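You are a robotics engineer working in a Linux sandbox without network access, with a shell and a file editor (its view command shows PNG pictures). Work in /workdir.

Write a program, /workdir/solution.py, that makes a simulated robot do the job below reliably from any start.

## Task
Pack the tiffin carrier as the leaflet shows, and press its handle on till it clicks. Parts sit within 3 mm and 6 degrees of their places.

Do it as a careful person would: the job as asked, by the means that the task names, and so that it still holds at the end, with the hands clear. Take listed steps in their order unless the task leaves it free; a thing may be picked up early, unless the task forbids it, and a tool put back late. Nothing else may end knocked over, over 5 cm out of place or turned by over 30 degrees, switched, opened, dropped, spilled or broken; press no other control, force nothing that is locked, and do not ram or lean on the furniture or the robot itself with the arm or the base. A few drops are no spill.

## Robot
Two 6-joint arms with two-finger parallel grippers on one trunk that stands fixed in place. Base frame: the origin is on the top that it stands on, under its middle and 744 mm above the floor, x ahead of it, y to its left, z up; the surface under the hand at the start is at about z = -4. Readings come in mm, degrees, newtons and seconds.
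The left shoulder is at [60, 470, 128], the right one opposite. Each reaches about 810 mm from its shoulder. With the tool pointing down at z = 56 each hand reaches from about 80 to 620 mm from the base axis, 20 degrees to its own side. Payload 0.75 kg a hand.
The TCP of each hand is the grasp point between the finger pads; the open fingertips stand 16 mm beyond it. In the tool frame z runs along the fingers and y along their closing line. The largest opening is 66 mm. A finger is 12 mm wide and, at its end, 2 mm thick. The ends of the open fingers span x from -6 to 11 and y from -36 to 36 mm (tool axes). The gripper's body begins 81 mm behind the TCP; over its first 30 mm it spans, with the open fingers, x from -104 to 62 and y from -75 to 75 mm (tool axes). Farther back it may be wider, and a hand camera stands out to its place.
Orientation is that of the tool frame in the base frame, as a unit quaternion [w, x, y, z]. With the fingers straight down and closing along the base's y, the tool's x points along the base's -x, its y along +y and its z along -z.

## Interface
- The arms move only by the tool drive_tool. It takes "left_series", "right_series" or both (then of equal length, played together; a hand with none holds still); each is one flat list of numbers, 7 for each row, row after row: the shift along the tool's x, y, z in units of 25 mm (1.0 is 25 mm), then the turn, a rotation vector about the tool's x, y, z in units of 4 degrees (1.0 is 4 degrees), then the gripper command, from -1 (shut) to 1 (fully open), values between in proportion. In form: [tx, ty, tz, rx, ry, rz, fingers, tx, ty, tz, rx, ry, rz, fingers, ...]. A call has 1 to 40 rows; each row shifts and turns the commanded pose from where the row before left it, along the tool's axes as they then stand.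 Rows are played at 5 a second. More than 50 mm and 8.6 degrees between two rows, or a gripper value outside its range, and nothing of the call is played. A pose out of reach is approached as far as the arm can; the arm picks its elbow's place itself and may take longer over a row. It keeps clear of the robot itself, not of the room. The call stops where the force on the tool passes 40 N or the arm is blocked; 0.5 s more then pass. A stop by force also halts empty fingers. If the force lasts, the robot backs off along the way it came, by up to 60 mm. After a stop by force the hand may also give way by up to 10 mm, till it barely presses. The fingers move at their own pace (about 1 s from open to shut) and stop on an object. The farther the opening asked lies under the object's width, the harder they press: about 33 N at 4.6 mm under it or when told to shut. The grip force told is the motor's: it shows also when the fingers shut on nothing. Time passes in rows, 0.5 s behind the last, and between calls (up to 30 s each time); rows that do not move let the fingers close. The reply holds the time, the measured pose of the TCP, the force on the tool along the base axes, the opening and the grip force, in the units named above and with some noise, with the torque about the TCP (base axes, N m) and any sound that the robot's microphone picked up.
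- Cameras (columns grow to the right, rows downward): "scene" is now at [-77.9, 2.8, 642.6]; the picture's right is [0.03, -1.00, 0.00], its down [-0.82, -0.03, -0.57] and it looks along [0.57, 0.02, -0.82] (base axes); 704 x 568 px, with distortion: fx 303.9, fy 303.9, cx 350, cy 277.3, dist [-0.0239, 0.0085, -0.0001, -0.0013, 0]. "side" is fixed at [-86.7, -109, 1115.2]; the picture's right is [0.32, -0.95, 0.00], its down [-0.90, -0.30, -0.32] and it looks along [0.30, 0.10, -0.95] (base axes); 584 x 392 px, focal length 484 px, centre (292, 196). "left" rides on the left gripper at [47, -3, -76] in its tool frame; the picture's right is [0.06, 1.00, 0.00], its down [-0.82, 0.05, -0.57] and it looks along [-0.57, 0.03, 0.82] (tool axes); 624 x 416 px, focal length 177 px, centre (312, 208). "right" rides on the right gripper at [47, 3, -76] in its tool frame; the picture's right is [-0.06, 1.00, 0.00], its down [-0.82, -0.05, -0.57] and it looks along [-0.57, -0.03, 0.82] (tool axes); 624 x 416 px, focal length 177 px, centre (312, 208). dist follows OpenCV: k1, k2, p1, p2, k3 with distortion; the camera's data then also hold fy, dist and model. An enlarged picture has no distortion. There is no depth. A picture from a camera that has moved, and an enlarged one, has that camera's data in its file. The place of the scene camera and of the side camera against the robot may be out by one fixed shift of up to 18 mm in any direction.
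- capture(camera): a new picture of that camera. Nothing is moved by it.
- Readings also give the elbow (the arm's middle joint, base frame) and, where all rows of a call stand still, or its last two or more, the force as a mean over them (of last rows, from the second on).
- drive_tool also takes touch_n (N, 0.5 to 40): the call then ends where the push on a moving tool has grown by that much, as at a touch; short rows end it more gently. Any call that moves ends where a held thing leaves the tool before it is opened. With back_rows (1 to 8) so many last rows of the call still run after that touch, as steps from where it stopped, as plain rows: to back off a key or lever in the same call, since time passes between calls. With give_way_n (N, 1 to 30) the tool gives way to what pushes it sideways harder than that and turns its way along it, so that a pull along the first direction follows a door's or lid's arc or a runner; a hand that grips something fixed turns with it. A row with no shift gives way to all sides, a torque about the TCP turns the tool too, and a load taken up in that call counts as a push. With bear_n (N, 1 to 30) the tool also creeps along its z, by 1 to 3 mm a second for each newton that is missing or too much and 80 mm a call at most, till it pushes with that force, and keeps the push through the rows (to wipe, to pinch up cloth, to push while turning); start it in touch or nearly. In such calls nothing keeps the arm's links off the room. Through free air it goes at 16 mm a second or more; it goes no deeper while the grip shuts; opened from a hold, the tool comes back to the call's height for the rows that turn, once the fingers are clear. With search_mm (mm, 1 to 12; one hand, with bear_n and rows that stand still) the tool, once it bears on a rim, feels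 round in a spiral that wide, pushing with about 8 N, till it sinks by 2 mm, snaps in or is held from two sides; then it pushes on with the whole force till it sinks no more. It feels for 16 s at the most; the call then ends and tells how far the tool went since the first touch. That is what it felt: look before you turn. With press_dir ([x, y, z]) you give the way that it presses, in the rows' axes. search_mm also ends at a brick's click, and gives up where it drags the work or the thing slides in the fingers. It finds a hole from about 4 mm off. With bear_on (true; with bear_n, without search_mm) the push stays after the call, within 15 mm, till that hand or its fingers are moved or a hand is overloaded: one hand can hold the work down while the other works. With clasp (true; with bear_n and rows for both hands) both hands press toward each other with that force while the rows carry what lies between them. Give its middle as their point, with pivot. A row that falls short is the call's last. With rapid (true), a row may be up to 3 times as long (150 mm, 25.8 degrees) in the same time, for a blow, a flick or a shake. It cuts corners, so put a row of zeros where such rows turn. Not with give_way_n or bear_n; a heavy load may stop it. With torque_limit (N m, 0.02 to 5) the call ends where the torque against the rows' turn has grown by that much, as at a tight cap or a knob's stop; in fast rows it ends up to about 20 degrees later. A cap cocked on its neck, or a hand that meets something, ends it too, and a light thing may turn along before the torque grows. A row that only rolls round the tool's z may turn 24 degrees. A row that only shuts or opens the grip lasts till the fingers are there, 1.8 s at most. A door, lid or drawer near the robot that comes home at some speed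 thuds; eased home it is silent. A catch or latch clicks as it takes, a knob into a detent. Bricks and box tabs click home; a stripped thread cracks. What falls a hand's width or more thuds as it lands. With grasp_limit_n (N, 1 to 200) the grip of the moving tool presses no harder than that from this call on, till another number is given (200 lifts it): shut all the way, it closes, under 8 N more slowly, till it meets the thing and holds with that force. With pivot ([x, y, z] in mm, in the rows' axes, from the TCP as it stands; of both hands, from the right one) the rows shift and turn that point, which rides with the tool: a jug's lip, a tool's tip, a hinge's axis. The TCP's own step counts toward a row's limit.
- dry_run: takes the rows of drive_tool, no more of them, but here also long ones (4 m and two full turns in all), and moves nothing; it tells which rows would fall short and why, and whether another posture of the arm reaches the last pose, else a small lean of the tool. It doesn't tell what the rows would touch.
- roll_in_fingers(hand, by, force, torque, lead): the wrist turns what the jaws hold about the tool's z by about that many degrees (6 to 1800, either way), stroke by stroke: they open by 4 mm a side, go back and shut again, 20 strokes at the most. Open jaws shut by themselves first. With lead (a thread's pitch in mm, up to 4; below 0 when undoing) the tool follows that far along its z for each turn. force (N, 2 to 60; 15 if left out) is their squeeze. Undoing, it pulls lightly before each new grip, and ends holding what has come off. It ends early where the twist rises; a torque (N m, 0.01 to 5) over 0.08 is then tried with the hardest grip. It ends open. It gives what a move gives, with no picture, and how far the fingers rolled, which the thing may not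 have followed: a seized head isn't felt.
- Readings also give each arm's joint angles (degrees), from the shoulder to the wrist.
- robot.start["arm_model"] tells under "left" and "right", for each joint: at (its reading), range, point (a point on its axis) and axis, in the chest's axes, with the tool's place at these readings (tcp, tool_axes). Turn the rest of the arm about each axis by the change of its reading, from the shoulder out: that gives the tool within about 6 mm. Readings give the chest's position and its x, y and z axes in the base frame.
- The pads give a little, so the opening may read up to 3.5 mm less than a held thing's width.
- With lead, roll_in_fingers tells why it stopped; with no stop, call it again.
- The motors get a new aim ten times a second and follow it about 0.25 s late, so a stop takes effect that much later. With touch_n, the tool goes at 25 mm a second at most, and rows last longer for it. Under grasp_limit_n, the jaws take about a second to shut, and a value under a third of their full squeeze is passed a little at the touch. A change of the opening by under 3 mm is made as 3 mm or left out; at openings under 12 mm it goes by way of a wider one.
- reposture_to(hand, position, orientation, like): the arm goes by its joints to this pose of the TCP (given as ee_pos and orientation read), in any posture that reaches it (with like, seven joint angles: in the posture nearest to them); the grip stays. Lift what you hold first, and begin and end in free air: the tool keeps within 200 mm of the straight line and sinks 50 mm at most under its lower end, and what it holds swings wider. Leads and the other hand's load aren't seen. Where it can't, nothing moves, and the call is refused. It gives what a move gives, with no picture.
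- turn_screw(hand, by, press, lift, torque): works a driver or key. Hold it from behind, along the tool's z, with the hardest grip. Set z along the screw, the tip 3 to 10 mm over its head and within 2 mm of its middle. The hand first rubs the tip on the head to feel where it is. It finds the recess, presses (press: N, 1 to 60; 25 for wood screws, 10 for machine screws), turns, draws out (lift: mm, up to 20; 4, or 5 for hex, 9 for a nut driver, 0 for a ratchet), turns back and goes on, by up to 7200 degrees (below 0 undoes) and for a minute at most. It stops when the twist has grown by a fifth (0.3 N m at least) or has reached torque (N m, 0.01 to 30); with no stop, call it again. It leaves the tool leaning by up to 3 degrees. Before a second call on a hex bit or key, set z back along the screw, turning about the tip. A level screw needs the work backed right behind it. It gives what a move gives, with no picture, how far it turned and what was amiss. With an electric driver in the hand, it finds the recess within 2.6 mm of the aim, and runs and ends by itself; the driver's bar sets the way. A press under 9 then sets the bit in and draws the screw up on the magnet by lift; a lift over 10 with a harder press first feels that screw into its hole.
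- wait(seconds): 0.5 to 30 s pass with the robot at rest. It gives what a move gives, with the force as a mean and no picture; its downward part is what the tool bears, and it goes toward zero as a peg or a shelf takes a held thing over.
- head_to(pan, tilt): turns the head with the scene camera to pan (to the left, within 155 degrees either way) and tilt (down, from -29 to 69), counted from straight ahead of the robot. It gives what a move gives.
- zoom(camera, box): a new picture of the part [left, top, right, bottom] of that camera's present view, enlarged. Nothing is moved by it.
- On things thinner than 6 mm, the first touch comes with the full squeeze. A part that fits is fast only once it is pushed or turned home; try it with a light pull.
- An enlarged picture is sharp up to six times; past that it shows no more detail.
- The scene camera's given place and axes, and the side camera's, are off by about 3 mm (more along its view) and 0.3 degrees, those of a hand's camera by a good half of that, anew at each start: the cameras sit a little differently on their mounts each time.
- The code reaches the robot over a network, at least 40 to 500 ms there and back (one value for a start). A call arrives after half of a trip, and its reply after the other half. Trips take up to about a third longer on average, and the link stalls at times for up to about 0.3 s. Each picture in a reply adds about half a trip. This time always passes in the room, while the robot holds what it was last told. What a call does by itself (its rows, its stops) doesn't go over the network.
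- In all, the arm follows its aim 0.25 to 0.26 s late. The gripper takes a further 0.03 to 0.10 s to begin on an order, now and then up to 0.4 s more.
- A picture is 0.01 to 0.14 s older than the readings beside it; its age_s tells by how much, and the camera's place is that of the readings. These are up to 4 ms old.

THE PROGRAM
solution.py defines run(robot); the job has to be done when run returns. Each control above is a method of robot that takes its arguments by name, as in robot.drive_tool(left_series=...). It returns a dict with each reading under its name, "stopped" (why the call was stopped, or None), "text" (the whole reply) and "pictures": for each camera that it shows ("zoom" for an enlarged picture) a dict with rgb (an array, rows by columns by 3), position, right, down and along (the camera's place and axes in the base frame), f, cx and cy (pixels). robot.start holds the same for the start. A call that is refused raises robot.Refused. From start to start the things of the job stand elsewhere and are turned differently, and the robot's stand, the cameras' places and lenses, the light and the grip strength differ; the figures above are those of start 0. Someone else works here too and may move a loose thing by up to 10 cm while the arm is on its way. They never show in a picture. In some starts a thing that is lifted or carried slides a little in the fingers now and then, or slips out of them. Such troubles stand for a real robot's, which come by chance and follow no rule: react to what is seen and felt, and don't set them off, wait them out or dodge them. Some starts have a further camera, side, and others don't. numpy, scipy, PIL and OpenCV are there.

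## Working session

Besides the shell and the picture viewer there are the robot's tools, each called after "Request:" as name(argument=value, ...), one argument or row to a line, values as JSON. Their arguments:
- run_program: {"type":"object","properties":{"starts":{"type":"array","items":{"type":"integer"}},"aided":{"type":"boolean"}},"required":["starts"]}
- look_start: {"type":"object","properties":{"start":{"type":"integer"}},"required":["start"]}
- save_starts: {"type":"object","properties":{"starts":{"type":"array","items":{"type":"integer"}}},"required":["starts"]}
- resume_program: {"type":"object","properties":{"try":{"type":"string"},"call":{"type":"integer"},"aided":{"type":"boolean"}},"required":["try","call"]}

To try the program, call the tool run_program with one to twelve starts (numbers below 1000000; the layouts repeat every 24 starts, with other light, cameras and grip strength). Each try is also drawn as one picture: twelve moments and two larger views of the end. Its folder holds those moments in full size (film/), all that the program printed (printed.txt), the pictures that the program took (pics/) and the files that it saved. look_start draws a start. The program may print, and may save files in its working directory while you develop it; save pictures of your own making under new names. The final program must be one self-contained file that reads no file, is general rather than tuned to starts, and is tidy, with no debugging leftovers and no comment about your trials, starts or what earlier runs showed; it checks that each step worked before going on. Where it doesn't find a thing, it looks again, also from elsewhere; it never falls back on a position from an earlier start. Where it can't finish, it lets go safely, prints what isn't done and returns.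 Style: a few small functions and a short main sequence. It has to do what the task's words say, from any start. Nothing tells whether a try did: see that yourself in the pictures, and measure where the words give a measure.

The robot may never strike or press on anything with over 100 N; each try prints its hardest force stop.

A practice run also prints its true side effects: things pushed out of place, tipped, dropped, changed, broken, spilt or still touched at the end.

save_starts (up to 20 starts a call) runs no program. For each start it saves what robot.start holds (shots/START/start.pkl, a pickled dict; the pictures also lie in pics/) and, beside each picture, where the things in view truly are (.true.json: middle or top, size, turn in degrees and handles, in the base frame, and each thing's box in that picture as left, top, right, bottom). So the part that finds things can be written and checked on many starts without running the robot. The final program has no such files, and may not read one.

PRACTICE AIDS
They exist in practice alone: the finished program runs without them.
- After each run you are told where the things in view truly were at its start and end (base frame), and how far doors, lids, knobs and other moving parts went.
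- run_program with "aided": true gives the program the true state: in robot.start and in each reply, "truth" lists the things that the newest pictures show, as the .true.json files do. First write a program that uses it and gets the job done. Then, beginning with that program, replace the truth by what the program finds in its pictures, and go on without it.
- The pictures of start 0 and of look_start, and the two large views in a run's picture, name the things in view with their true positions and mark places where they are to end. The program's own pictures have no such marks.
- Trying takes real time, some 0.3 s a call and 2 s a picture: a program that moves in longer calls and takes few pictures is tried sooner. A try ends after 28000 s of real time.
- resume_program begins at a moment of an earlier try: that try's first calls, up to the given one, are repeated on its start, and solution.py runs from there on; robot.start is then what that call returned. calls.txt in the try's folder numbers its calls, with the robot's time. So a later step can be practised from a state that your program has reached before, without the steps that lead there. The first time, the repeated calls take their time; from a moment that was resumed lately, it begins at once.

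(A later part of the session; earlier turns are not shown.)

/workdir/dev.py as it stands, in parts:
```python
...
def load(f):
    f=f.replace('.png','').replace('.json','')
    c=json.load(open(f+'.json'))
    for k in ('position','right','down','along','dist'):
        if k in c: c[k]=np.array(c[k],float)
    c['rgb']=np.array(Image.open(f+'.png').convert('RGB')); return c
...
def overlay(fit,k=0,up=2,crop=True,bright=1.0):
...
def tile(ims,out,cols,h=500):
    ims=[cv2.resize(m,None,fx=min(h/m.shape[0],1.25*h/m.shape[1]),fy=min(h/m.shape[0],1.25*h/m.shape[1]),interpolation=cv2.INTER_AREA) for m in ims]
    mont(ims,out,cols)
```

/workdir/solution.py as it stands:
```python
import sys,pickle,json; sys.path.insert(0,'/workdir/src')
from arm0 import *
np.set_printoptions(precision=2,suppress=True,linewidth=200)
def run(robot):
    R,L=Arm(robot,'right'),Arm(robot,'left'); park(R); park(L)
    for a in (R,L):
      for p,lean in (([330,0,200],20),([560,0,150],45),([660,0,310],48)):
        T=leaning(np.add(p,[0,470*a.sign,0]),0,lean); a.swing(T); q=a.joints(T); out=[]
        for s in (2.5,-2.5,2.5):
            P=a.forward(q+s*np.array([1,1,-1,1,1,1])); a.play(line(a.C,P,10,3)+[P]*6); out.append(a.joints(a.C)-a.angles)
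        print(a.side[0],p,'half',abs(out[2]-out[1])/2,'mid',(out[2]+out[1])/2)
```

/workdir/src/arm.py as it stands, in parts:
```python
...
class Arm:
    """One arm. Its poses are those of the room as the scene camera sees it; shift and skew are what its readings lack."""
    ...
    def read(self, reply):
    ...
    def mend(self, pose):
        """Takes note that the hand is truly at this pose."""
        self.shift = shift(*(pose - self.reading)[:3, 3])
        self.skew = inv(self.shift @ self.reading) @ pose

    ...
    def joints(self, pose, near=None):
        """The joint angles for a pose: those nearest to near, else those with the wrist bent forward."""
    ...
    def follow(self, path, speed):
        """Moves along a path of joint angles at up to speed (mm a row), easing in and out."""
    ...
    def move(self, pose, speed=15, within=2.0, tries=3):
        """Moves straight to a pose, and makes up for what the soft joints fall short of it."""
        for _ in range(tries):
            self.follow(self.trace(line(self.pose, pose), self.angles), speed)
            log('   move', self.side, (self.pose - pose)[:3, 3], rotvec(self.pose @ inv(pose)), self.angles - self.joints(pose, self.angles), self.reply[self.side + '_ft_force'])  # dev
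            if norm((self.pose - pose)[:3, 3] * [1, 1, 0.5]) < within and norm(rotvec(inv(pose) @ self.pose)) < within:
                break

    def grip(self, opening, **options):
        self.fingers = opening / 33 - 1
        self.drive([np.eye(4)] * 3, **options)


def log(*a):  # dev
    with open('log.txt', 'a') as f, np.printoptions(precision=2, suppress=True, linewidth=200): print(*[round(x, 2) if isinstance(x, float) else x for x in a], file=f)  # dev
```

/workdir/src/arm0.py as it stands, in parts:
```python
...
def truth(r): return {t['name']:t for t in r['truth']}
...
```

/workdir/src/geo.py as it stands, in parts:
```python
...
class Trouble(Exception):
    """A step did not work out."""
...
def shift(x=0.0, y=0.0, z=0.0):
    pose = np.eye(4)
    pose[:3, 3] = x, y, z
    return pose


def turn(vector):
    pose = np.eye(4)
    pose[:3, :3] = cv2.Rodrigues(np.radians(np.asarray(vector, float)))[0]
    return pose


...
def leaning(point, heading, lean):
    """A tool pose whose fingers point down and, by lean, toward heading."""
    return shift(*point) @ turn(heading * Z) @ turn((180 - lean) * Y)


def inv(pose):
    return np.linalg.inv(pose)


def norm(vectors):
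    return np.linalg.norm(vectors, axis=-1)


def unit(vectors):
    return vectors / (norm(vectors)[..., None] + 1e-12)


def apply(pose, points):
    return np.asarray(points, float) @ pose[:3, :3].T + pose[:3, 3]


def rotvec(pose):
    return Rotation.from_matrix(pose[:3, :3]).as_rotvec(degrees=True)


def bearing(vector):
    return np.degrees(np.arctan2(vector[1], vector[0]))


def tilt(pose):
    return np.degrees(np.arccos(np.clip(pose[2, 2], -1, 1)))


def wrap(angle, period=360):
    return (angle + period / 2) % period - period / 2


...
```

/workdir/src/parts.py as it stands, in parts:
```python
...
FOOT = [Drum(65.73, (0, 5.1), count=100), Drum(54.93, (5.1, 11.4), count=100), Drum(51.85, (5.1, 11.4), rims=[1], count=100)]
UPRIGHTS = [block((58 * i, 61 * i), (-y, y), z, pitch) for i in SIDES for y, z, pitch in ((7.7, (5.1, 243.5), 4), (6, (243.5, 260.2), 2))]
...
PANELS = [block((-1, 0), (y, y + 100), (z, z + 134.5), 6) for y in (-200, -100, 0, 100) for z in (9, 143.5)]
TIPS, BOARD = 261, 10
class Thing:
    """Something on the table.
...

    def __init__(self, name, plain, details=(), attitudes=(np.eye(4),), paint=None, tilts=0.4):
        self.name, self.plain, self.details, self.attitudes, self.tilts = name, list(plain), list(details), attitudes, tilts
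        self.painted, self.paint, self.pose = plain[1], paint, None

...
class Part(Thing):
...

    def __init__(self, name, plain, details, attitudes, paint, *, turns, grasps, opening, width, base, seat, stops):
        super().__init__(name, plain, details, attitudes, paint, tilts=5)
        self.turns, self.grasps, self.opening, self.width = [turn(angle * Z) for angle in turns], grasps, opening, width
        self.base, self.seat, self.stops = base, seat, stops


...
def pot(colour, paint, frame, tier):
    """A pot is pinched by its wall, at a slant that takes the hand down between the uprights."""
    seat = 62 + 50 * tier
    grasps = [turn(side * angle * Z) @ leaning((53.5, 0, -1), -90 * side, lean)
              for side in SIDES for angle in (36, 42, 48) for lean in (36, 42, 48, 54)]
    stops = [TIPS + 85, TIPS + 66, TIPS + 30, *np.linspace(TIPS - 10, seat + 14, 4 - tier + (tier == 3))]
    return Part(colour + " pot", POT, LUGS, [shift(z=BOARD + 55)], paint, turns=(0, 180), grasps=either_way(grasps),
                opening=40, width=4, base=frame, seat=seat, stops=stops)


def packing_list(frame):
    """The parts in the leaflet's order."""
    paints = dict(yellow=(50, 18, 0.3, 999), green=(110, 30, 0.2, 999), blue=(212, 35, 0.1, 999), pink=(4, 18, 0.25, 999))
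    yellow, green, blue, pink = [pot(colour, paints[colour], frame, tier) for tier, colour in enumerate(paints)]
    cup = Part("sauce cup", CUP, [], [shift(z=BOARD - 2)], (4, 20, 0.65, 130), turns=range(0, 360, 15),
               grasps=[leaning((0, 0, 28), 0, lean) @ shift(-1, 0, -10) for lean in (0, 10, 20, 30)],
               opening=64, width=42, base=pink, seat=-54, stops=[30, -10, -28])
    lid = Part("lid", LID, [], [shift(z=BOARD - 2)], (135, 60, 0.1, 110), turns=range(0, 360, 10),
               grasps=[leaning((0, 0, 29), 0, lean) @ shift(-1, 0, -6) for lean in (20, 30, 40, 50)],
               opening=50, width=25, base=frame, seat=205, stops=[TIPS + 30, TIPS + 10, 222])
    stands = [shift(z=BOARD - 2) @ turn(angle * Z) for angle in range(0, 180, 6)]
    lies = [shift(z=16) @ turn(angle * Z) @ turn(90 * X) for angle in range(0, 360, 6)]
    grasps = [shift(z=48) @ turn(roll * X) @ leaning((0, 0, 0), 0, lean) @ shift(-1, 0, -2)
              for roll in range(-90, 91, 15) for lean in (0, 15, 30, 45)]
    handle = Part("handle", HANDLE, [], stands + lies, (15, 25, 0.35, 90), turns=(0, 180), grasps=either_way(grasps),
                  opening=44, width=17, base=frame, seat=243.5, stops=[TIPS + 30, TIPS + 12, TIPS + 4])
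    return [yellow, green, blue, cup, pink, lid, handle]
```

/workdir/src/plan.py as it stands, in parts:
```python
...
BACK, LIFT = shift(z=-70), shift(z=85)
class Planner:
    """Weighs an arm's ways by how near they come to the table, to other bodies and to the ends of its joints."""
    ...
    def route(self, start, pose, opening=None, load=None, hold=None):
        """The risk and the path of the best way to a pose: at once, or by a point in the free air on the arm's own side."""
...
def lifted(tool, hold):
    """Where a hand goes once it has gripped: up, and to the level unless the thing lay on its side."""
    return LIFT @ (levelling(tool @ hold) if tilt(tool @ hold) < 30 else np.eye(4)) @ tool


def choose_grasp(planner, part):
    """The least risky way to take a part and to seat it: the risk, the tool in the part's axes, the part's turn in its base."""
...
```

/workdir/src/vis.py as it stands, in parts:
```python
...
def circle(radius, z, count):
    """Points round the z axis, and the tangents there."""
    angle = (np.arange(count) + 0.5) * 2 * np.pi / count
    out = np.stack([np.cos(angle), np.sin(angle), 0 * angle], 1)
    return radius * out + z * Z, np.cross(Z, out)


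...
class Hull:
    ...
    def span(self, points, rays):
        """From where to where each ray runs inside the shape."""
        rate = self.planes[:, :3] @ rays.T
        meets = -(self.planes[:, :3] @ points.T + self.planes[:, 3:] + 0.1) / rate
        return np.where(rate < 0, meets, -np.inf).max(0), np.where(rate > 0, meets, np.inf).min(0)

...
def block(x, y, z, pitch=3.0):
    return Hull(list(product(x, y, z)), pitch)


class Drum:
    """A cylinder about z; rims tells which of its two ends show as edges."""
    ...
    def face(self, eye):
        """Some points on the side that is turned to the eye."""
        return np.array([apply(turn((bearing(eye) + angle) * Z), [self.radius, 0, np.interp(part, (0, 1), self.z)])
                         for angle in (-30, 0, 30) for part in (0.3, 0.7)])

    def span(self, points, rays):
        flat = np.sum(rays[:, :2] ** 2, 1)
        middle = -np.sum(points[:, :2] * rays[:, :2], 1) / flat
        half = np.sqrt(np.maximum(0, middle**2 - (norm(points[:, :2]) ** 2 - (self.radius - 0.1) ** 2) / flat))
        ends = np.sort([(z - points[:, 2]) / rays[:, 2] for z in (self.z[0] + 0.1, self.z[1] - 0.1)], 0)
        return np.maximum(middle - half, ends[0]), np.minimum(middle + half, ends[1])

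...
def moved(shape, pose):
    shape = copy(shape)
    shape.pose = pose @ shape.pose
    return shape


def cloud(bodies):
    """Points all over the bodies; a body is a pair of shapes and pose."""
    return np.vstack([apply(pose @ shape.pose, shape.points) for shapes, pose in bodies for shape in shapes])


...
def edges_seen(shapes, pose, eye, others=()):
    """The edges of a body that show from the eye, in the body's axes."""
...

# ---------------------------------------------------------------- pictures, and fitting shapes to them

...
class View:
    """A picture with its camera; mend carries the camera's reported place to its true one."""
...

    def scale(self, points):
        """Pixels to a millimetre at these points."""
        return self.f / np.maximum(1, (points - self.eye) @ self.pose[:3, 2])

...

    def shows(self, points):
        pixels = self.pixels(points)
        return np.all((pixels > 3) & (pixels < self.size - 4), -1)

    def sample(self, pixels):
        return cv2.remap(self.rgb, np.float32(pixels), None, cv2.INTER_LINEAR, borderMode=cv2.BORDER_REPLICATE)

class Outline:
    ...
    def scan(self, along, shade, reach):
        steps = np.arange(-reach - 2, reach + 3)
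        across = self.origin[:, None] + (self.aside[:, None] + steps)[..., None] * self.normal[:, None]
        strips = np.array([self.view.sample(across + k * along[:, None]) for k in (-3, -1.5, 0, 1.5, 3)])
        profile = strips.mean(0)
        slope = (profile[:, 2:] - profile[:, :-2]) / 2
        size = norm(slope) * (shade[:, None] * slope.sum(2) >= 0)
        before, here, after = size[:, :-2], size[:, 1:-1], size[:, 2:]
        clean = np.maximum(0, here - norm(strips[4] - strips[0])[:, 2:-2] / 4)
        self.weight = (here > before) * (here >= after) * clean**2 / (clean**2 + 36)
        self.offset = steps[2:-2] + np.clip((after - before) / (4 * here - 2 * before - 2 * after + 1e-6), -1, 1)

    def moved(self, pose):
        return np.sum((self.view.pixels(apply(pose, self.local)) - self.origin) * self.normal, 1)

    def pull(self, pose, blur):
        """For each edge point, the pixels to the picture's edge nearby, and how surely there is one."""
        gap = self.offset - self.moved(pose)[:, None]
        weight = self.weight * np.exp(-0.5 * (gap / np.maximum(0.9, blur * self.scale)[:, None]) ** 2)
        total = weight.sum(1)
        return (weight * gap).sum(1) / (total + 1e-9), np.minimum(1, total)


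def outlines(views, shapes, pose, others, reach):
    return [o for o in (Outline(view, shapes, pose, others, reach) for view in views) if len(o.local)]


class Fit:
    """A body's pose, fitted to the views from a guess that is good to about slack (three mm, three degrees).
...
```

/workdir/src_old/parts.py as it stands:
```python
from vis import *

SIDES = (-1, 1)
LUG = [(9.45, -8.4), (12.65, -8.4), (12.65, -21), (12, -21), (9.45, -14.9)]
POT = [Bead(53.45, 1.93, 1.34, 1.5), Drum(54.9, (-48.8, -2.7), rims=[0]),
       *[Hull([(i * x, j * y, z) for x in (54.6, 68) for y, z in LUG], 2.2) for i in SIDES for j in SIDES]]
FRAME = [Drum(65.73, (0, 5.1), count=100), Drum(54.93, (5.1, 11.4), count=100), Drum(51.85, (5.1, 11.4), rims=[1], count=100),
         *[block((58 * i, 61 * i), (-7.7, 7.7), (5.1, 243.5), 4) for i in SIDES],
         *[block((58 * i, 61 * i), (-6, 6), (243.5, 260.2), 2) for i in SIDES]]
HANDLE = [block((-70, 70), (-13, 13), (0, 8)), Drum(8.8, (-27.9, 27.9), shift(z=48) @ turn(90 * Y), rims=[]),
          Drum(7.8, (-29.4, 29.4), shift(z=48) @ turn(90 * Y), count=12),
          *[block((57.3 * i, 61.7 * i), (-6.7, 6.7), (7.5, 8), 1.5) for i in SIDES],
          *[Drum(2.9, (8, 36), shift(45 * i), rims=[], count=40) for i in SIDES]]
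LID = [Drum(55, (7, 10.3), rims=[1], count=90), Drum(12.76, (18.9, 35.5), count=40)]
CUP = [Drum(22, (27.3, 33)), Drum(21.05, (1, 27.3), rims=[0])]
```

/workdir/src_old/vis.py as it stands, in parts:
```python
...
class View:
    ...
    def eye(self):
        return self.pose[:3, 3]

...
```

```bash
cd /workdir && cat > src/det.py <<'EOF'
from parts import *


# ---------------------------------------------------------------- finding things in pictures

@lru_cache(2)
def edge_maps(view):
    """For each of twelve directions, how much more clearly than its surroundings each pixel has an edge that way."""
    dy, dx = np.gradient(np.log(view.rgb + 20), axis=(0, 1))
    field = ndimage.gaussian_filter(((dx + 1j * dy) ** 2).sum(2), 0.8)
    strength, angle, maps = abs(field) / (abs(field) + 0.004), np.angle(field), []
    for k in range(12):
        clear = cv2.dilate(strength * np.exp(-5 - 5 * np.cos(angle - k * np.pi / 6)), np.ones((3, 3)))
        maps.append(np.pad((cv2.GaussianBlur(clear, (0, 0), 1) - cv2.blur(clear, (31, 31)))[1:-1, 1:-1], 1))
    return np.float32(maps)


def paint_map(view, hue, spread, saturation, brightness):
    h, s, v = cv2.split(cv2.cvtColor(view.rgb, cv2.COLOR_RGB2HSV))
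    match = np.exp(-0.5 * (wrap(h - hue) / spread) ** 2) * np.minimum(1, s / saturation) ** 2 / (1 + (v / brightness) ** 6)
    return cv2.dilate(match, np.ones((3, 3)))


def painted_points(thing, pose, eye):
    place = pose @ thing.painted.pose
    return apply(place, thing.painted.face(apply(inv(place), eye)))


def sweep(view, thing, poses, span, others=()):
    """Where the picture looks like the thing: pairs of score and pose, from the poses shifted on the level by up to span."""
    paint = paint_map(view, *thing.paint) if thing.paint and not others else None
    steps = np.array(list(product(range(-span, span, 4), range(-span, span, 4), [0])))
    found = []

    def cells(points):
        x, y, z = np.float32(apply(inv(view.pose), points)).T[..., None] + np.float32(steps @ view.pose[:3, :3]).T[:, None]
        return [np.clip(w / np.maximum(z, 1) * view.f + view.centre[i] + 0.5, 0, view.size[i] - 1).astype(int) for w, i in ((y, 1), (x, 0))]

    for pose in poses:
        rows = edges_seen(thing.plain, pose, view.eye, others)
        rows = rows[:: len(rows) // 70 + 1]
        points = apply(pose, rows[:, :3])
        along = view.pixels(points + rows[:, 3:6] @ pose[:3, :3].T) - view.pixels(points)
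        score = edge_maps(view)[(np.rint(bearing(along.T) / 15).astype(int)[:, None] % 12, *cells(points))].sum(0) / (len(rows) + 1)
        if paint is not None:
            score *= paint[tuple(cells(painted_points(thing, pose, view.eye)))].mean(0)
        peaks = ndimage.maximum_filter(score.reshape(span // 2, -1), 9).ravel()
        found += [(score[i], shift(*steps[i]) @ pose) for i in np.flatnonzero((score == peaks) & (score > 0.13))]
    return found


def best_places(found, count, apart):
    best = []
    for _, pose in sorted(found, key=lambda item: -item[0]):
        if len(best) < count and all(norm((pose - other)[:3, 3]) > apart for other in best):
            best.append(pose)
    return best


def best_fit(fits):
    return max(fits, key=lambda fit: fit.support)


def recognise(thing, guesses, views, others, turned):
    """The best fit from rough guesses, which may be turned wrongly about the thing's axis by up to so many degrees."""
    slack = (15, 15, 15, thing.tilts, thing.tilts, 5)
    fit = best_fit(Fit(thing.plain, guess, views, slack, others, 7) for guess in guesses)
    if not thing.details:
        return fit

    def promise(pose):
        return sum(np.sum(o.pull(pose, 0.7)[1] - 0.35) for o in outlines(views, thing.details, pose, [(thing.plain, pose), *others], 2))

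    guesses = sorted((fit.pose @ turn(angle * Z) for angle in range(-turned, turned + 1, 2)), key=promise)
    return best_fit(Fit(thing.shapes, guess, views, slack, others, 2.5) for guess in guesses[-3:])


def acquire(thing, guess, view, others):
    """Rough guesses at the pose of a thing that is within some centimetres and degrees of guess."""
    small = view.resized(min(1, 0.6 / view.scale(guess[:3, 3])))
    poses = [shift(z=z) @ guess @ turn(lean) for z in range(-24, 25, 8) for lean in (0 * X, 4 * X, -4 * X, 4 * Y, -4 * Y)]
    return [guess] + best_places(sweep(small, thing, poses, 40, others), 4, 7)


class Camera:
    def __init__(self, robot, name, arm=None):
        self.robot, self.name, self.arm = robot, name, arm
        self.note(robot.start)

    def note(self, reply):
        self.whole = View(reply["pictures"][self.name], inv(self.arm.reading) if self.arm else np.eye(4))

    def zoom(self, box):
        reply = self.robot.zoom(camera=self.name, box=np.ravel(box).astype(int).tolist())
        TRUTH.update({t['name']: t for t in reply.get('truth', [])})  # dev
        return View(reply["pictures"]["zoom"], self.arm.pose @ inv(self.arm.reading) if self.arm else np.eye(4))

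    def look(self, points, margin=20):
        """An enlarged picture of these points, with a margin (mm) round them."""
        points, size = apply(inv(self.arm.pose), points) if self.arm else points, self.whole.size
        pixels, margin = self.whole.pixels(points), margin * np.median(self.whole.scale(points))
        corners = np.clip([pixels.min(0) - margin, pixels.max(0) + margin], 0, size)
        half = size / 2 * max(1 / 6, *(corners[1] - corners[0]) / size)
        middle = np.clip(corners.mean(0), half, size - half)
        return self.zoom([middle - half, middle + half])

    def overview(self):
        return [self.zoom(self.whole.size * box) for box in ([(0, 0.21), (0.58, 0.79)], [(0.42, 0.21), (1, 0.79)])]


TRUTH = {}  # dev
EOF
python3 - <<'EOF'
s=open('/workdir/src/vis.py').read()
s=s.replace('''    def scale(self, points):''','''    def resized(self, factor):
        small = copy(self)
        small.rgb = cv2.resize(self.rgb, None, fx=factor, fy=factor, interpolation=cv2.INTER_AREA)
        small.f, small.centre, small.size = self.f * factor, (self.centre + 0.5) * factor - 0.5, np.array(small.rgb.shape[1::-1])
        return small

    def scale(self, points):''')
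open('/workdir/src/vis.py','w').write(s)
EOF
cat > t1.py <<'EOF'
from dev import *
from det import *
import time
NAMES={'frame':('tiffin frame',2),'leaflet':('tiffin leaflet',12),'yellow pot':('yellow tiffin pot',3),'green pot':('green tiffin pot',4),'blue pot':('blue tiffin pot',5),'pink pot':('pink tiffin pot',6),'sauce cup':('chilli sauce cup',7),'lid':('tiffin lid',8),'handle':('carrying handle',9)}
for s in [int(a) for a in sys.argv[1:]]:
    d=f'runs/007_start{s}'; T={t['name']:t for t in json.load(open(d+'/truth.json'))}
    zs=sorted(glob.glob(d+'/pics/*zoom.png')); V=[View(load(z)) for z in zs[:2]]
    frame=Thing('frame',FOOT,UPRIGHTS); z0=-5; off=None; out=f'{s:2d} '; ims=[]
    leaf=Thing('leaflet',PANELS,attitudes=[turn(a*Z)@turn(27*Y) for a in range(-15,16,2)],tilts=3)
    for p in [frame,leaf]+packing_list(frame):
        t0=time.time(); c=[]; n,k=NAMES[p.name]; t=T.get(n)
        for v,sg in zip(V,(1,-1)):
            c+=sweep(v,p,[shift(x,sg*y,z0)@a for x in (130,270,410,550) for y in (30,170,310,450,590) for a in p.attitudes],72)
        c=best_places(c,4,25)
        F=[Fit(p.plain,g,V,(15,15,15,p.tilts,p.tilts,5),(),6) for g in c]
        f=recognise(p,c[:1],[View(load(zs[k]))],[],90); ims.append(overlay(f,up=1))
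        cen=apply(f.pose,[0,0,-28.5 if 'pot' in n else 150 if 'leaf' in n else t['size'][2]/2])
        if off is None: off=cen-t['centre']; z0=f.pose[2,3]; out+=str(off.round())
        out+=f"\n  {p.name:10s} {f.support:.2f} "+(f"{(cen-off-t['centre']).round(1)} {wrap(bearing(f.pose[:2,0])-t['yaw'],90):.1f} tilt {tilt(f.pose):.1f}/{t['tilt']}" if t else '')+f" ov {np.array([x.support for x in F])} {time.time()-t0:.1f}s"
    print(out,flush=True); tile(ims,f'pics/d{s}.png',5,300)
EOF
export OMP_NUM_THREADS=1; python3 t1.py 0 4 5 > a.txt & python3 t1.py 22 23 13 > b.txt; wait; cat a.txt b.txt
```

```text
 0 [ 8. -6.  0.]
  frame      0.82 [0. 0. 0.] -0.0 tilt 0.0/0 ov [0.74 0.36 0.46 0.4 ] 0.7s
  leaflet    0.79  ov [0.78 0.73 0.72 0.48] 2.1s
  yellow pot 0.75 [-3.2  0.2  0.8] 0.2 tilt 0.1/0 ov [0.84 0.79 0.56 0.41] 0.4s
  green pot  0.73 [ 0.8 -0.9  0.5] -0.5 tilt 0.1/0 ov [0.78] 0.3s
  blue pot   0.68 [-1.2 -0.6  0.9] -0.4 tilt 0.1/0 ov [0.73 0.25 0.18] 0.3s
  sauce cup  0.82 [ 4.8  1.3 -2.4] 9.0 tilt 0.5/0 ov [0.76] 0.2s
  pink pot   0.67 [2.6 0.2 0. ] -0.3 tilt 0.2/0 ov [0.75 0.56 0.5  0.21] 0.4s
  lid        0.71 [-1.   0.7 -0.3] -26.0 tilt 0.2/0 ov [0.79 0.57 0.44] 0.2s
  handle     0.79 [1.1 0.1 1.5] -0.4 tilt 0.2/0 ov [0.78 0.25 0.31 0.2 ] 13.9s
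 4 [-7.  1. -1.]
  frame      0.70 [0. 0. 0.] 0.6 tilt 0.2/0 ov [0.76 0.32 0.39 0.37] 0.7s
  leaflet    0.73  ov [0.7  0.73 0.71 0.46] 2.1s
  yellow pot 0.68 [1.3 0.  1. ] -0.1 tilt 0.3/0 ov [0.74 0.62] 0.3s
  green pot  0.67 [-0.5 -0.  -0.3] 0.2 tilt 0.3/0 ov [0.62] 0.3s
  blue pot   0.64 [0.7 0.8 0.2] -0.1 tilt 0.2/0 ov [0.61 0.21 0.18 0.23] 0.4s
  sauce cup  0.78 [ 0.7  1.5 -1.8] -10.0 tilt 0.3/0 ov [0.75 0.49] 0.2s
  pink pot   0.60 [-1.6 -0.8  0.6] 0.3 tilt 0.4/0 ov [0.63 0.3  0.6  0.33] 0.4s
  lid        0.72 [ 1.1 -0.9  1.5] 16.0 tilt 0.2/0 ov [0.75 0.46 0.29 0.25] 0.2s
  handle     0.72 [-1.3 -1.5  3.2] -0.1 tilt 96.0/96 ov [0.66 0.4  0.24 0.36] 12.9s
 5 [ -5. -11.  -4.]
  frame      0.75 [0. 0. 0.] -1.1 tilt 0.2/0 ov [0.79 0.35 0.49 0.41] 0.6s
  leaflet    0.78  ov [0.73 0.78 0.64 0.44] 1.9s
  yellow pot 0.67 [-2.9  0.8  2. ] -0.4 tilt 0.3/0 ov [0.76 0.36 0.31 0.26] 0.3s
  green pot  0.67 [-0.1 -1.3  0.6] -0.5 tilt 0.3/0 ov [0.59] 0.3s
  blue pot   0.65 [-2.9 -0.3  1.2] -0.5 tilt 0.3/0 ov [0.59 0.25 0.24 0.19] 0.4s
  sauce cup  0.79 [ 2.1 -1.4 -0.9] -3.0 tilt 0.7/0 ov [0.74] 0.2s
  pink pot   0.69 [ 0.9 -0.9 -0.4] -0.7 tilt 0.3/0 ov [0.7] 0.3s
  lid        0.74 [-1.5  0.5  1.9] -13.0 tilt 0.1/0 ov [0.76 0.46 0.34 0.47] 0.2s
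  handle     0.70 [-0.1  0.   2.1] -0.4 tilt 0.4/0 ov [0.66 0.22 0.48] 13.5s
22 [ 6. -8.  2.]
  frame      0.70 [0. 0. 0.] 0.2 tilt 0.3/0 ov [0.71 0.41 0.38 0.39] 0.7s
  leaflet    0.76  ov [0.79 0.86 0.82 0.67] 2.1s
  yellow pot 0.74 [ 1.7 -0.5  0.2] 0.1 tilt 0.3/0 ov [0.87 0.3  0.38 0.35] 0.4s
  green pot  0.64 [-2.  0.  1.] 0.5 tilt 0.3/0 ov [0.74] 0.3s
  blue pot   0.66 [ 1.  -0.6  0.6] 0.2 tilt 0.3/0 ov [0.67 0.3  0.2  0.26] 0.4s
  sauce cup  0.75 [ 2.9  4.  -3.1] 18.0 tilt 0.7/0 ov [0.76] 0.2s
  pink pot   0.67 [-2.3 -1.4 -0.1] -0.1 tilt 0.3/0 ov [0.73] 0.3s
  lid        0.82 [ 0.8 -1.2 -0.9] 1.0 tilt 12.4/12 ov [0.82 0.51 0.47 0.27] 0.2s
  handle     0.74 [-1.7 -1.6  0.1] 0.5 tilt 82.6/83 ov [0.63 0.44 0.53 0.12] 14.0s
23 [ 4. 10. -2.]
  frame      0.80 [0. 0. 0.] 0.1 tilt 0.4/0 ov [0.77 0.38 0.42 0.39] 0.7s
  leaflet    0.71  ov [0.76 0.83 0.75 0.56] 2.2s
  yellow pot 0.69 [-1.5  1.4 -0.8] -0.3 tilt 0.4/0 ov [0.69 0.55 0.3  0.33] 0.4s
  green pot  0.71 [-0.1  1.4  1.2] -0.3 tilt 0.4/0 ov [0.65] 0.3s
  blue pot   0.69 [-0.2  1.1 -0.7] 0.5 tilt 0.4/0 ov [0.7] 0.3s
  sauce cup  0.72 [ 2.9  3.1 -1.6] 32.0 tilt 0.5/0 ov [0.62] 0.2s
  pink pot   0.55 [-1.   0.8  3.7] -0.3 tilt 7.9/8 ov [0.7  0.33 0.55] 0.4s
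  lid        0.73 [-0.8  0.9 -0.7] -17.0 tilt 0.2/0 ov [0.78 0.46 0.63 0.32] 0.2s
  handle     0.78 [-0.9  1.   3.6] -0.3 tilt 0.4/0 ov [0.75 0.29 0.57 0.25] 13.3s
13 [-6. -6.  3.]
  frame      0.78 [0. 0. 0.] -0.1 tilt 0.1/0 ov [0.76 0.4  0.4  0.37] 0.7s
  leaflet    0.77  ov [0.83 0.81 0.78 0.68] 2.2s
  yellow pot 0.67 [ 2.6 -1.   0.9] 0.7 tilt 0.1/0 ov [0.82 0.33 0.35 0.35] 0.4s
  green pot  0.70 [-0.9 -0.3 -0.3] 0.2 tilt 0.2/0 ov [0.69] 0.3s
  blue pot   0.63 [1.3 0.1 0.4] 0.1 tilt 0.1/0 ov [0.71 0.31 0.25 0.23] 0.4s
  sauce cup  0.81 [ 0.5  0.8 -3. ] -32.0 tilt 0.5/0 ov [0.79 0.29] 0.2s
  pink pot   0.57 [-2.2 -1.5 -0.4] 0.6 tilt 0.3/0 ov [0.7] 0.3s
  lid        0.70 [ 1.2 -2.3 -0.2] 0.9 tilt 7.2/7 ov [0.78 0.47 0.34 0.47] 0.2s
  handle     0.72 [-1.5 -1.8  0.9] 0.3 tilt 0.2/0 ov [0.69 0.3  0.38] 13.3s
```

```bash
cd /workdir
cat > src/job.py <<'EOF'
from det import *
from plan import *


# ---------------------------------------------------------------- the robot and what it knows of the table

SEEN = 0.42
MAST = [Drum(45, (0, 600), count=24)], shift(-10)
ARM_BASE = [Drum(75, (0, 170), count=40), block((-100, 100), (-100, 100), (0, 20), 6)]


class Cell:
    def __init__(self, robot):
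        self.robot, self.scene = robot, Camera(robot, "scene")
        self.arms = [Arm(robot, side) for side in ("left", "right")]
        for arm, other in zip(self.arms, self.arms[::-1]):
            arm.camera, arm.other = Camera(robot, arm.side, arm), other
        self.frame = Thing("frame", FOOT, UPRIGHTS)
        self.leaflet = Thing("leaflet", PANELS, attitudes=[[turn(angle * Z) @ turn(27 * Y) for angle in range(-20, 21, 2)]], tilts=3)
        self.parts = packing_list(self.frame)
        self.loose = [self.frame, self.leaflet, *self.parts]

    @property
    def table(self):
        return 0.0 if self.frame.pose is None else self.frame.pose[2, 3]

    def bodies(self, *without):
        """All that is known to stand or hang over the table, but for the things and arms named."""
        things = [thing.body for thing in self.loose if thing.pose is not None and thing not in without]
        arms = [body for arm in self.arms if arm not in without for body in arm.bodies()]
        return things + arms

    def planner(self, arm, part=None):
        fixed = [MAST] + [(ARM_BASE, shift(*each.shoulder[:2])) for each in self.arms]
        return Planner(arm, fixed + self.bodies(arm, part), self.table + BOARD)

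    def travel(self, arm, pose):
        """Takes a hand to a pose by a way that is clear of everything."""
        opening = max(arm.opening, 33 * (arm.fingers + 1))
        risk, path = self.planner(arm, arm.load).route(arm.angles, pose, opening, arm.load, arm.hold)
        log('travel', arm.side, pose[:3, 3], 'risk', risk, arm.angles, arm.joints(pose))  # dev
        if risk >= 1:
            raise Trouble(f"the {arm.side} arm has no clear way")
        arm.follow(path, 30 if arm.load else 42)

    def park(self, arm):
        pose = leaning((330, 470 * arm.sign, 300), 0, 0)
        if norm((pose - arm.pose)[:3, 3]) > 40:
            self.travel(arm, pose)

    def turn_head(self, pan):
        self.robot.head_to(pan=pan, tilt=55)
        self.scene.note(self.robot.capture(camera="scene"))

    def clear_view(self):
        """Draws both hands back from over the table."""
        for arm in self.arms:
            arm.move(shift(*60 * unit((arm.shoulder - arm.pose[:3, 3])[:2]), 30) @ arm.pose, 25, tries=1)
            self.park(arm)
        self.turn_head(0)

    def inspect(self, thing, camera, guess):
        """Looks closely whether the thing stands at the guess."""
        view, others = camera.look(cloud([(thing.shapes, guess)]), 30), self.bodies(thing)
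        fit = recognise(thing, [guess], [view], others, 90)
        colour = 1 if not thing.paint else view.sample(view.pixels(painted_points(thing, fit.pose, view.eye))[None], paint_map(view, *thing.paint)).mean()
        show('inspect', thing, fit, colour)  # dev
        if fit.support > SEEN and colour > 0.35:
            thing.pose = fit.pose
            return True

    def seek(self, thing, camera, views, closely):
        """Looks for a thing where it last stood, then all over the views."""
        if thing.pose is not None:
            scores = [score for view in views for score, _ in sweep(view, thing, [thing.pose], 4)]
            if max(scores, default=0) > 0.2 and (not closely or self.inspect(thing, camera, thing.pose)):
                return True
        tiles = np.array(list(product(range(130, 600, 140), range(-630, 631, 140), [self.table])))
        for attitudes in thing.attitudes:
            found = [item for view in views for item in sweep(view, thing, [shift(*tile) @ attitude for tile in tiles[view.shows(tiles, -40)] for attitude in attitudes], 72)]
            if any(self.inspect(thing, camera, guess) for guess in best_places(found, 3, 25)):
                return True

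    def survey(self, *wanted):
        """Notes where things stand now; for those wanted, it also looks from elsewhere."""
        missing = [thing for thing in self.loose if all(thing is not arm.load for arm in self.arms)]
        for camera, pan in [(self.scene, 0), (self.scene, 25), (self.scene, -25), *[(arm.camera, 0) for arm in self.arms]]:
            if pan:
                self.turn_head(pan)
            views = camera.overview()
            missing = [thing for thing in missing if not self.seek(thing, camera, views, thing in wanted) and thing in wanted]
            if pan:
                self.turn_head(0)
            if not missing:
                return
        raise Trouble(f"the {missing[0].name} is not to be seen")

    def sight(self, arm, thing, within):
        """Learns from the hand's camera where the hand truly is against a thing that has been found."""
        view, others = arm.camera.look(cloud([thing.body]), 30), self.bodies(thing)
        guesses = acquire(thing, thing.pose, view, others) if within > 10 else [thing.pose]
        fit = best_fit(Fit(thing.shapes, guess, [view], (15, 15, 15, 3, 3, 3), others, 7) for guess in guesses)
        true = thing.pose @ inv(fit.pose) @ arm.pose
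        show('sight', thing, fit, (true - arm.pose)[:3, 3], rotvec(inv(arm.pose) @ true), (true - arm.reading)[:3, 3], rotvec(inv(arm.reading) @ true))  # dev
        if fit.support < SEEN or norm((true - arm.pose)[:3, 3]) > within:
            raise Trouble(f"the {thing.name} is not where it was")
        arm.mend(true)

    def watch(self, arm, within):
        """Sets a free hand where its camera looks along the frame's uprights, as a second eye."""
        heading = wrap(bearing(self.frame.pose[:2, 0]) - 90, 180) - 65 * arm.sign
        pose = shift(*self.frame.pose[:3, 3]) @ turn(heading * Z) @ leaning((-170, 0, 290), 0, 32)
        arm.fingers = 1.0
        self.travel(arm, pose)
        self.sight(arm, self.frame, within)

    def track(self, part, cameras, afresh=False):
        """Measures a part, and the base that it is going into."""
        points, base = cloud([part.body]), part.base
        views = [camera.look(np.vstack([points, points - 40 * Z]), 35 if afresh or base is not self.frame else 20) for camera in cameras]
        others = self.bodies(part)
        fit = Fit(part.shapes, part.pose, views, (5, 5, 5, 3, 3, 3), others, 4)
        if afresh or fit.support < SEEN:
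            fit = recognise(part, acquire(part, part.pose, views[-1], others), views, others, 30)
        if fit.support > 0.8 * SEEN:
            part.pose = fit.pose
        still = Fit(base.shapes, base.pose, views, (2, 2, 2, *[min(1, base.tilts)] * 2, 1), self.bodies(base), 3)
        show('track', part, fit)  # dev
        show(' base', base, still, (still.pose - base.pose)[:3, 3], rotvec(still.pose @ inv(base.pose)))  # dev
        if min(fit.support, still.support) < 0.8 * SEEN:
            raise Trouble(f"the {part.name} is not seen over the {base.name}")
        base.pose = still.pose


# ---------------------------------------------------------------- the steps of packing a part

def misfit(part):
    """How far (mm) a part is off the axis of its base, how far (degrees) it is turned from its place, and its height."""
    pose = inv(part.base.pose) @ part.pose
    angle = tilt(pose) if len(part.turns) > 2 else min(norm(rotvec(pose @ spin)) for spin in part.turns)
    log('  misfit', pose[:3, 3], min((rotvec(pose @ spin) for spin in part.turns), key=norm))  # dev
    return norm(pose[:2, 3]), angle, pose[2, 3]


def check_hold(arm):
    log('  hold', arm.opening, arm.reply[arm.side + '_gripper_force'], arm.reply['time_s'])  # dev
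    if not max(1.5, arm.load.width - 6) < arm.opening < arm.load.width + 6:
        raise Trouble(f"the {arm.load.name} is not between the fingers")
    arm.load.pose = arm.pose @ arm.hold


def pick(cell, arm, part, grasp, within):
    arm.fingers = part.opening / 33 - 1
    cell.travel(arm, part.pose @ grasp @ BACK)
    cell.sight(arm, part, within)
    arm.move(part.pose @ grasp @ shift(z=-30))
    cell.sight(arm, part, 10)
    arm.move(part.pose @ grasp, 8, within=1)
    arm.grip(0, grasp_limit_n=part.squeeze)
    arm.load, arm.hold = part, inv(arm.pose) @ part.pose
    check_hold(arm)
    arm.move(lifted(arm.pose, arm.hold), 12, within=5)
    check_hold(arm)


def lower(cell, arm, part, spin):
    """Brings the part over its base and down into it, setting it right by the pictures at each stop."""
    cameras = [cell.scene, arm.other.camera] if part.base is cell.frame else [arm.camera]

    def aim(height):
        return part.base.pose @ shift(z=height) @ spin @ inv(arm.hold)

    def measure(afresh=False):
        check_hold(arm)
        cell.track(part, cameras, afresh)
        log('  inhand', (inv(part.pose) @ arm.pose)[:3, 3], rotvec(part.pose @ inv(arm.pose @ arm.hold)))  # dev
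        arm.hold = inv(arm.pose) @ part.pose
        return misfit(part)

    cell.travel(arm, aim(part.stops[0]))
    measure(afresh=True)
    for height in part.stops[1:]:
        for _ in range(5):
            arm.move(aim(height), 10, within=0.5)
            off, angle, _ = measure()
            if off < 1 and angle < 1.2:
                break
    arm.move(aim(part.seat - 3), 5, tries=1)
    measure()
    arm.grip(part.width + 10)
    arm.load = arm.hold = None
    arm.move(arm.pose @ BACK, 10, tries=1)
    cell.track(part, cameras)
    misfit(part)


def pack(cell, part):
    for arm in cell.arms:
        cell.park(arm)
    cell.survey(part, part.base)
    arm = max(cell.arms, key=lambda arm: arm.sign * part.pose[1, 3])
    risk, grasp, spin = choose_grasp(cell.planner(arm, part), part)
    log('=====', part.name, arm.side, risk, 'lean', 180 - tilt(grasp), grasp[:3, 3], 'up', grasp[2, 0] < 0.01)  # dev
    if part.base is cell.frame:
        cell.watch(arm.other, 40)
    pick(cell, arm, part, grasp, 40)
    lower(cell, arm, part, spin)
    cell.loose.remove(part)
    part.base.plain += [moved(shape, inv(part.base.pose) @ part.pose) for shape in part.plain]


def run(robot):
    cell = Cell(robot)
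    cell.clear_view()
    for part in cell.parts[:3]:
        pack(cell, part)
EOF
cat > src/devlog.py <<'EOF'
NAMES = {'frame': 'tiffin frame', 'leaflet': 'tiffin leaflet', 'yellow pot': 'yellow tiffin pot', 'green pot': 'green tiffin pot', 'blue pot': 'blue tiffin pot', 'pink pot': 'pink tiffin pot', 'sauce cup': 'chilli sauce cup', 'lid': 'tiffin lid', 'handle': 'carrying handle'}
COUNT = [0]
def show(tag, thing, fit, *more):
    import os
    COUNT[0] += 1
    t = TRUTH.get(NAMES[thing.name]); tr = []
    if t:
        c = apply(fit.pose, [0, 0, -28.5 if 'pot' in thing.name else t['size'][2] / 2])
        tr = ['| true', np.array(t['centre']), t['yaw'], t['tilt'], 'err', (c - t['centre']).round(1), round(wrap(bearing(fit.pose[:2, 0]) - t['yaw'], 180), 1)]
    log(f'#{COUNT[0]}', tag, thing.name, 'sup', float(fit.support), [(len(o.sure), round(float(o.sure.mean()), 2)) for o in fit.outlines], *more, *tr)
    ims = []
    for o in fit.outlines:
        v = o.view; px = v.pixels(apply(fit.pose, o.local)) + o.aside[:, None] * o.normal
        im = np.ascontiguousarray(np.clip(v.rgb, 0, 255).astype(np.uint8))
        for p, s in zip(px, o.sure):
            cv2.circle(im, (int(p[0] * 16), int(p[1] * 16)), 16, (0, 255, 0) if s > 0.4 else (255, 0, 0), -1, cv2.LINE_AA, 4)
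        if v.pose[2, 1] > 0: im = im[::-1, ::-1]
        ims.append(cv2.resize(im, (im.shape[1] * 480 // im.shape[0], 480), interpolation=cv2.INTER_AREA))
    if ims:
        os.makedirs('ov', exist_ok=True); im = np.ascontiguousarray(np.hstack(ims)[..., ::-1])
        cv2.putText(im, f'{COUNT[0]} {tag} {thing.name} {fit.support:.2f}', (5, 24), 0, 0.8, (255, 0, 255), 2)
        cv2.imwrite(f'ov_{COUNT[0]:03d}.jpg', im)
EOF
cat > build.py <<'EOF'
import re,sys
final='--final' in sys.argv
out=''
for m in 'geo vis parts det arm plan job'.split():
    s=open(f'/workdir/src/{m}.py').read()
    s=re.sub(r'^from (geo|vis|parts|det|arm|plan) import \*\n','',s,flags=re.M)
    if final: s=re.sub(r'^.*# dev\n','',s,flags=re.M)
    out+=s.strip('\n')+'\n\n\n'
if not final:
    out+=open('/workdir/src/devlog.py').read()
    for a in sys.argv[1:]: out+='\n\n'+open(a).read()
open('/workdir/solution.py','w').write(re.sub(r'\n{4,}','\n\n\n',out).rstrip('\n')+'\n')
EOF
python3 - <<'EOF'
import re
def sub(f,a,b):
    s=open(f).read(); assert a in s,(f,a); open(f,'w').write(s.replace(a,b))
sub('/workdir/src/vis.py','''    def shows(self, points):
        pixels = self.pixels(points)
        return np.all((pixels > 3) & (pixels < self.size - 4), -1)

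    def sample(self, pixels):
        return cv2.remap(self.rgb, np''','''    def shows(self, points, margin=3):
        pixels = self.pixels(points)
        return np.all((pixels > margin) & (pixels < self.size - 1 - margin), -1)

    def sample(self, pixels, image):
        return cv2.remap(image, np''')
sub('/workdir/src/vis.py','self.view.sample(across + k * along[:, None])','self.view.sample(across + k * along[:, None], self.view.rgb)')
p='/workdir/src/parts.py'
sub(p,'attitudes=(np.eye(4),)','attitudes=([np.eye(4)],)')
sub(p,'[shift(z=BOARD + 55)]','[[shift(z=BOARD + 55)]]')
sub(p,'[], [shift(z=BOARD - 2)],','[], [[shift(z=BOARD - 2)]],')
sub(p,'stands + lies','[stands, lies]')
sub(p,'seat, stops):','seat, stops, squeeze=200):')
sub(p,'self.base, self.seat, self.stops = base, seat, stops','self.base, self.seat, self.stops, self.squeeze = base, seat, stops, squeeze')
sub(p,'stops=[30, -10, -28])','stops=[30, -10, -28], squeeze=12)')
EOF
cat > sub.py <<'EOF'
def sub(f,a,b):
    f='/workdir/src/'+f+'.py'; s=open(f).read(); assert s.count(a)==1,(f,a,s.count(a)); open(f,'w').write(s.replace(a,b))
EOF
python3 build.py && python3 -c "import solution"
```

```text
(no output)
```

Request:
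run_program(
  starts=[1],
  aided=true,
)

```text
start 1: the program crashed; ended at 172 s after 123 calls; force stops 0; side effects: pinto green is still touched; picture: runs/010_start1/film.png
truly, at the start (base frame, mm): tiffin frame middle [380.0, 15.0, 124.0], turned -91.0 degrees; yellow tiffin pot middle [272.0, -433.0, 32.0], turned 4.0 degrees; green tiffin pot middle [414.0, 226.0, 32.0], turned -95.0 degrees; blue tiffin pot middle [357.0, -154.0, 32.0], turned -74.0 degrees; pink tiffin pot middle [226.0, 434.0, 32.0], turned 65.0 degrees; chilli sauce cup middle [431.0, 391.0, 20.0], turned -52.0 degrees; tiffin lid middle [165.0, -149.0, 18.0], turned -111.0 degrees; carrying handle middle [258.0, 221.0, 32.0], turned -5.0 degrees; tiffin parts board middle [363.0, -261.0, -2.0], turned -72.0 degrees; tiffin parts board middle [336.0, 299.0, -2.0], turned -95.0 degrees; tiffin leaflet middle [604.0, 38.0, 126.0], turned -86.0 degrees
truly, at the end (base frame, mm): tiffin frame middle [372.0, 9.0, 124.0], turned -83.0 degrees; yellow tiffin pot middle [373.0, 9.0, 27.0], turned 98.0 degrees; green tiffin pot middle [385.0, 16.0, 292.0], turned -91.0 degrees; blue tiffin pot middle [357.0, -154.0, 32.0], turned -74.0 degrees; pink tiffin pot middle [226.0, 434.0, 32.0], turned 65.0 degrees; chilli sauce cup middle [431.0, 391.0, 20.0], turned -52.0 degrees; tiffin lid middle [165.0, -149.0, 18.0], turned -111.0 degrees; carrying handle middle [258.0, 221.0, 32.0], turned -5.0 degrees; tiffin parts board middle [363.0, -261.0, -2.0], turned -72.0 degrees; tiffin leaflet middle [604.0, 38.0, 126.0], turned -86.0 degrees
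Traceback (most recent call last):
  File "solution.py", line 939, in run
    pack(cell, part)
    ~~~~^^^^^^^^^^^^
  File "solution.py", line 930, in pack
    lower(cell, arm, part, spin)
    ~~~~~^^^^^^^^^^^^^^^^^^^^^^^
  File "solution.py", line 908, in lower
    off, angle, _ = measure()
                    ~~~~~~~^^
  File "solution.py", line 898, in measure
    cell.track(part, cameras, afresh)
    ~~~~~~~~~~^^^^^^^^^^^^^^^^^^^^^^^
  File "solution.py", line 854, in track
    raise Trouble(f"the {part.name} is not seen over the {base.name}")
<run_path>.Trouble: the green pot is not seen over the frame
```

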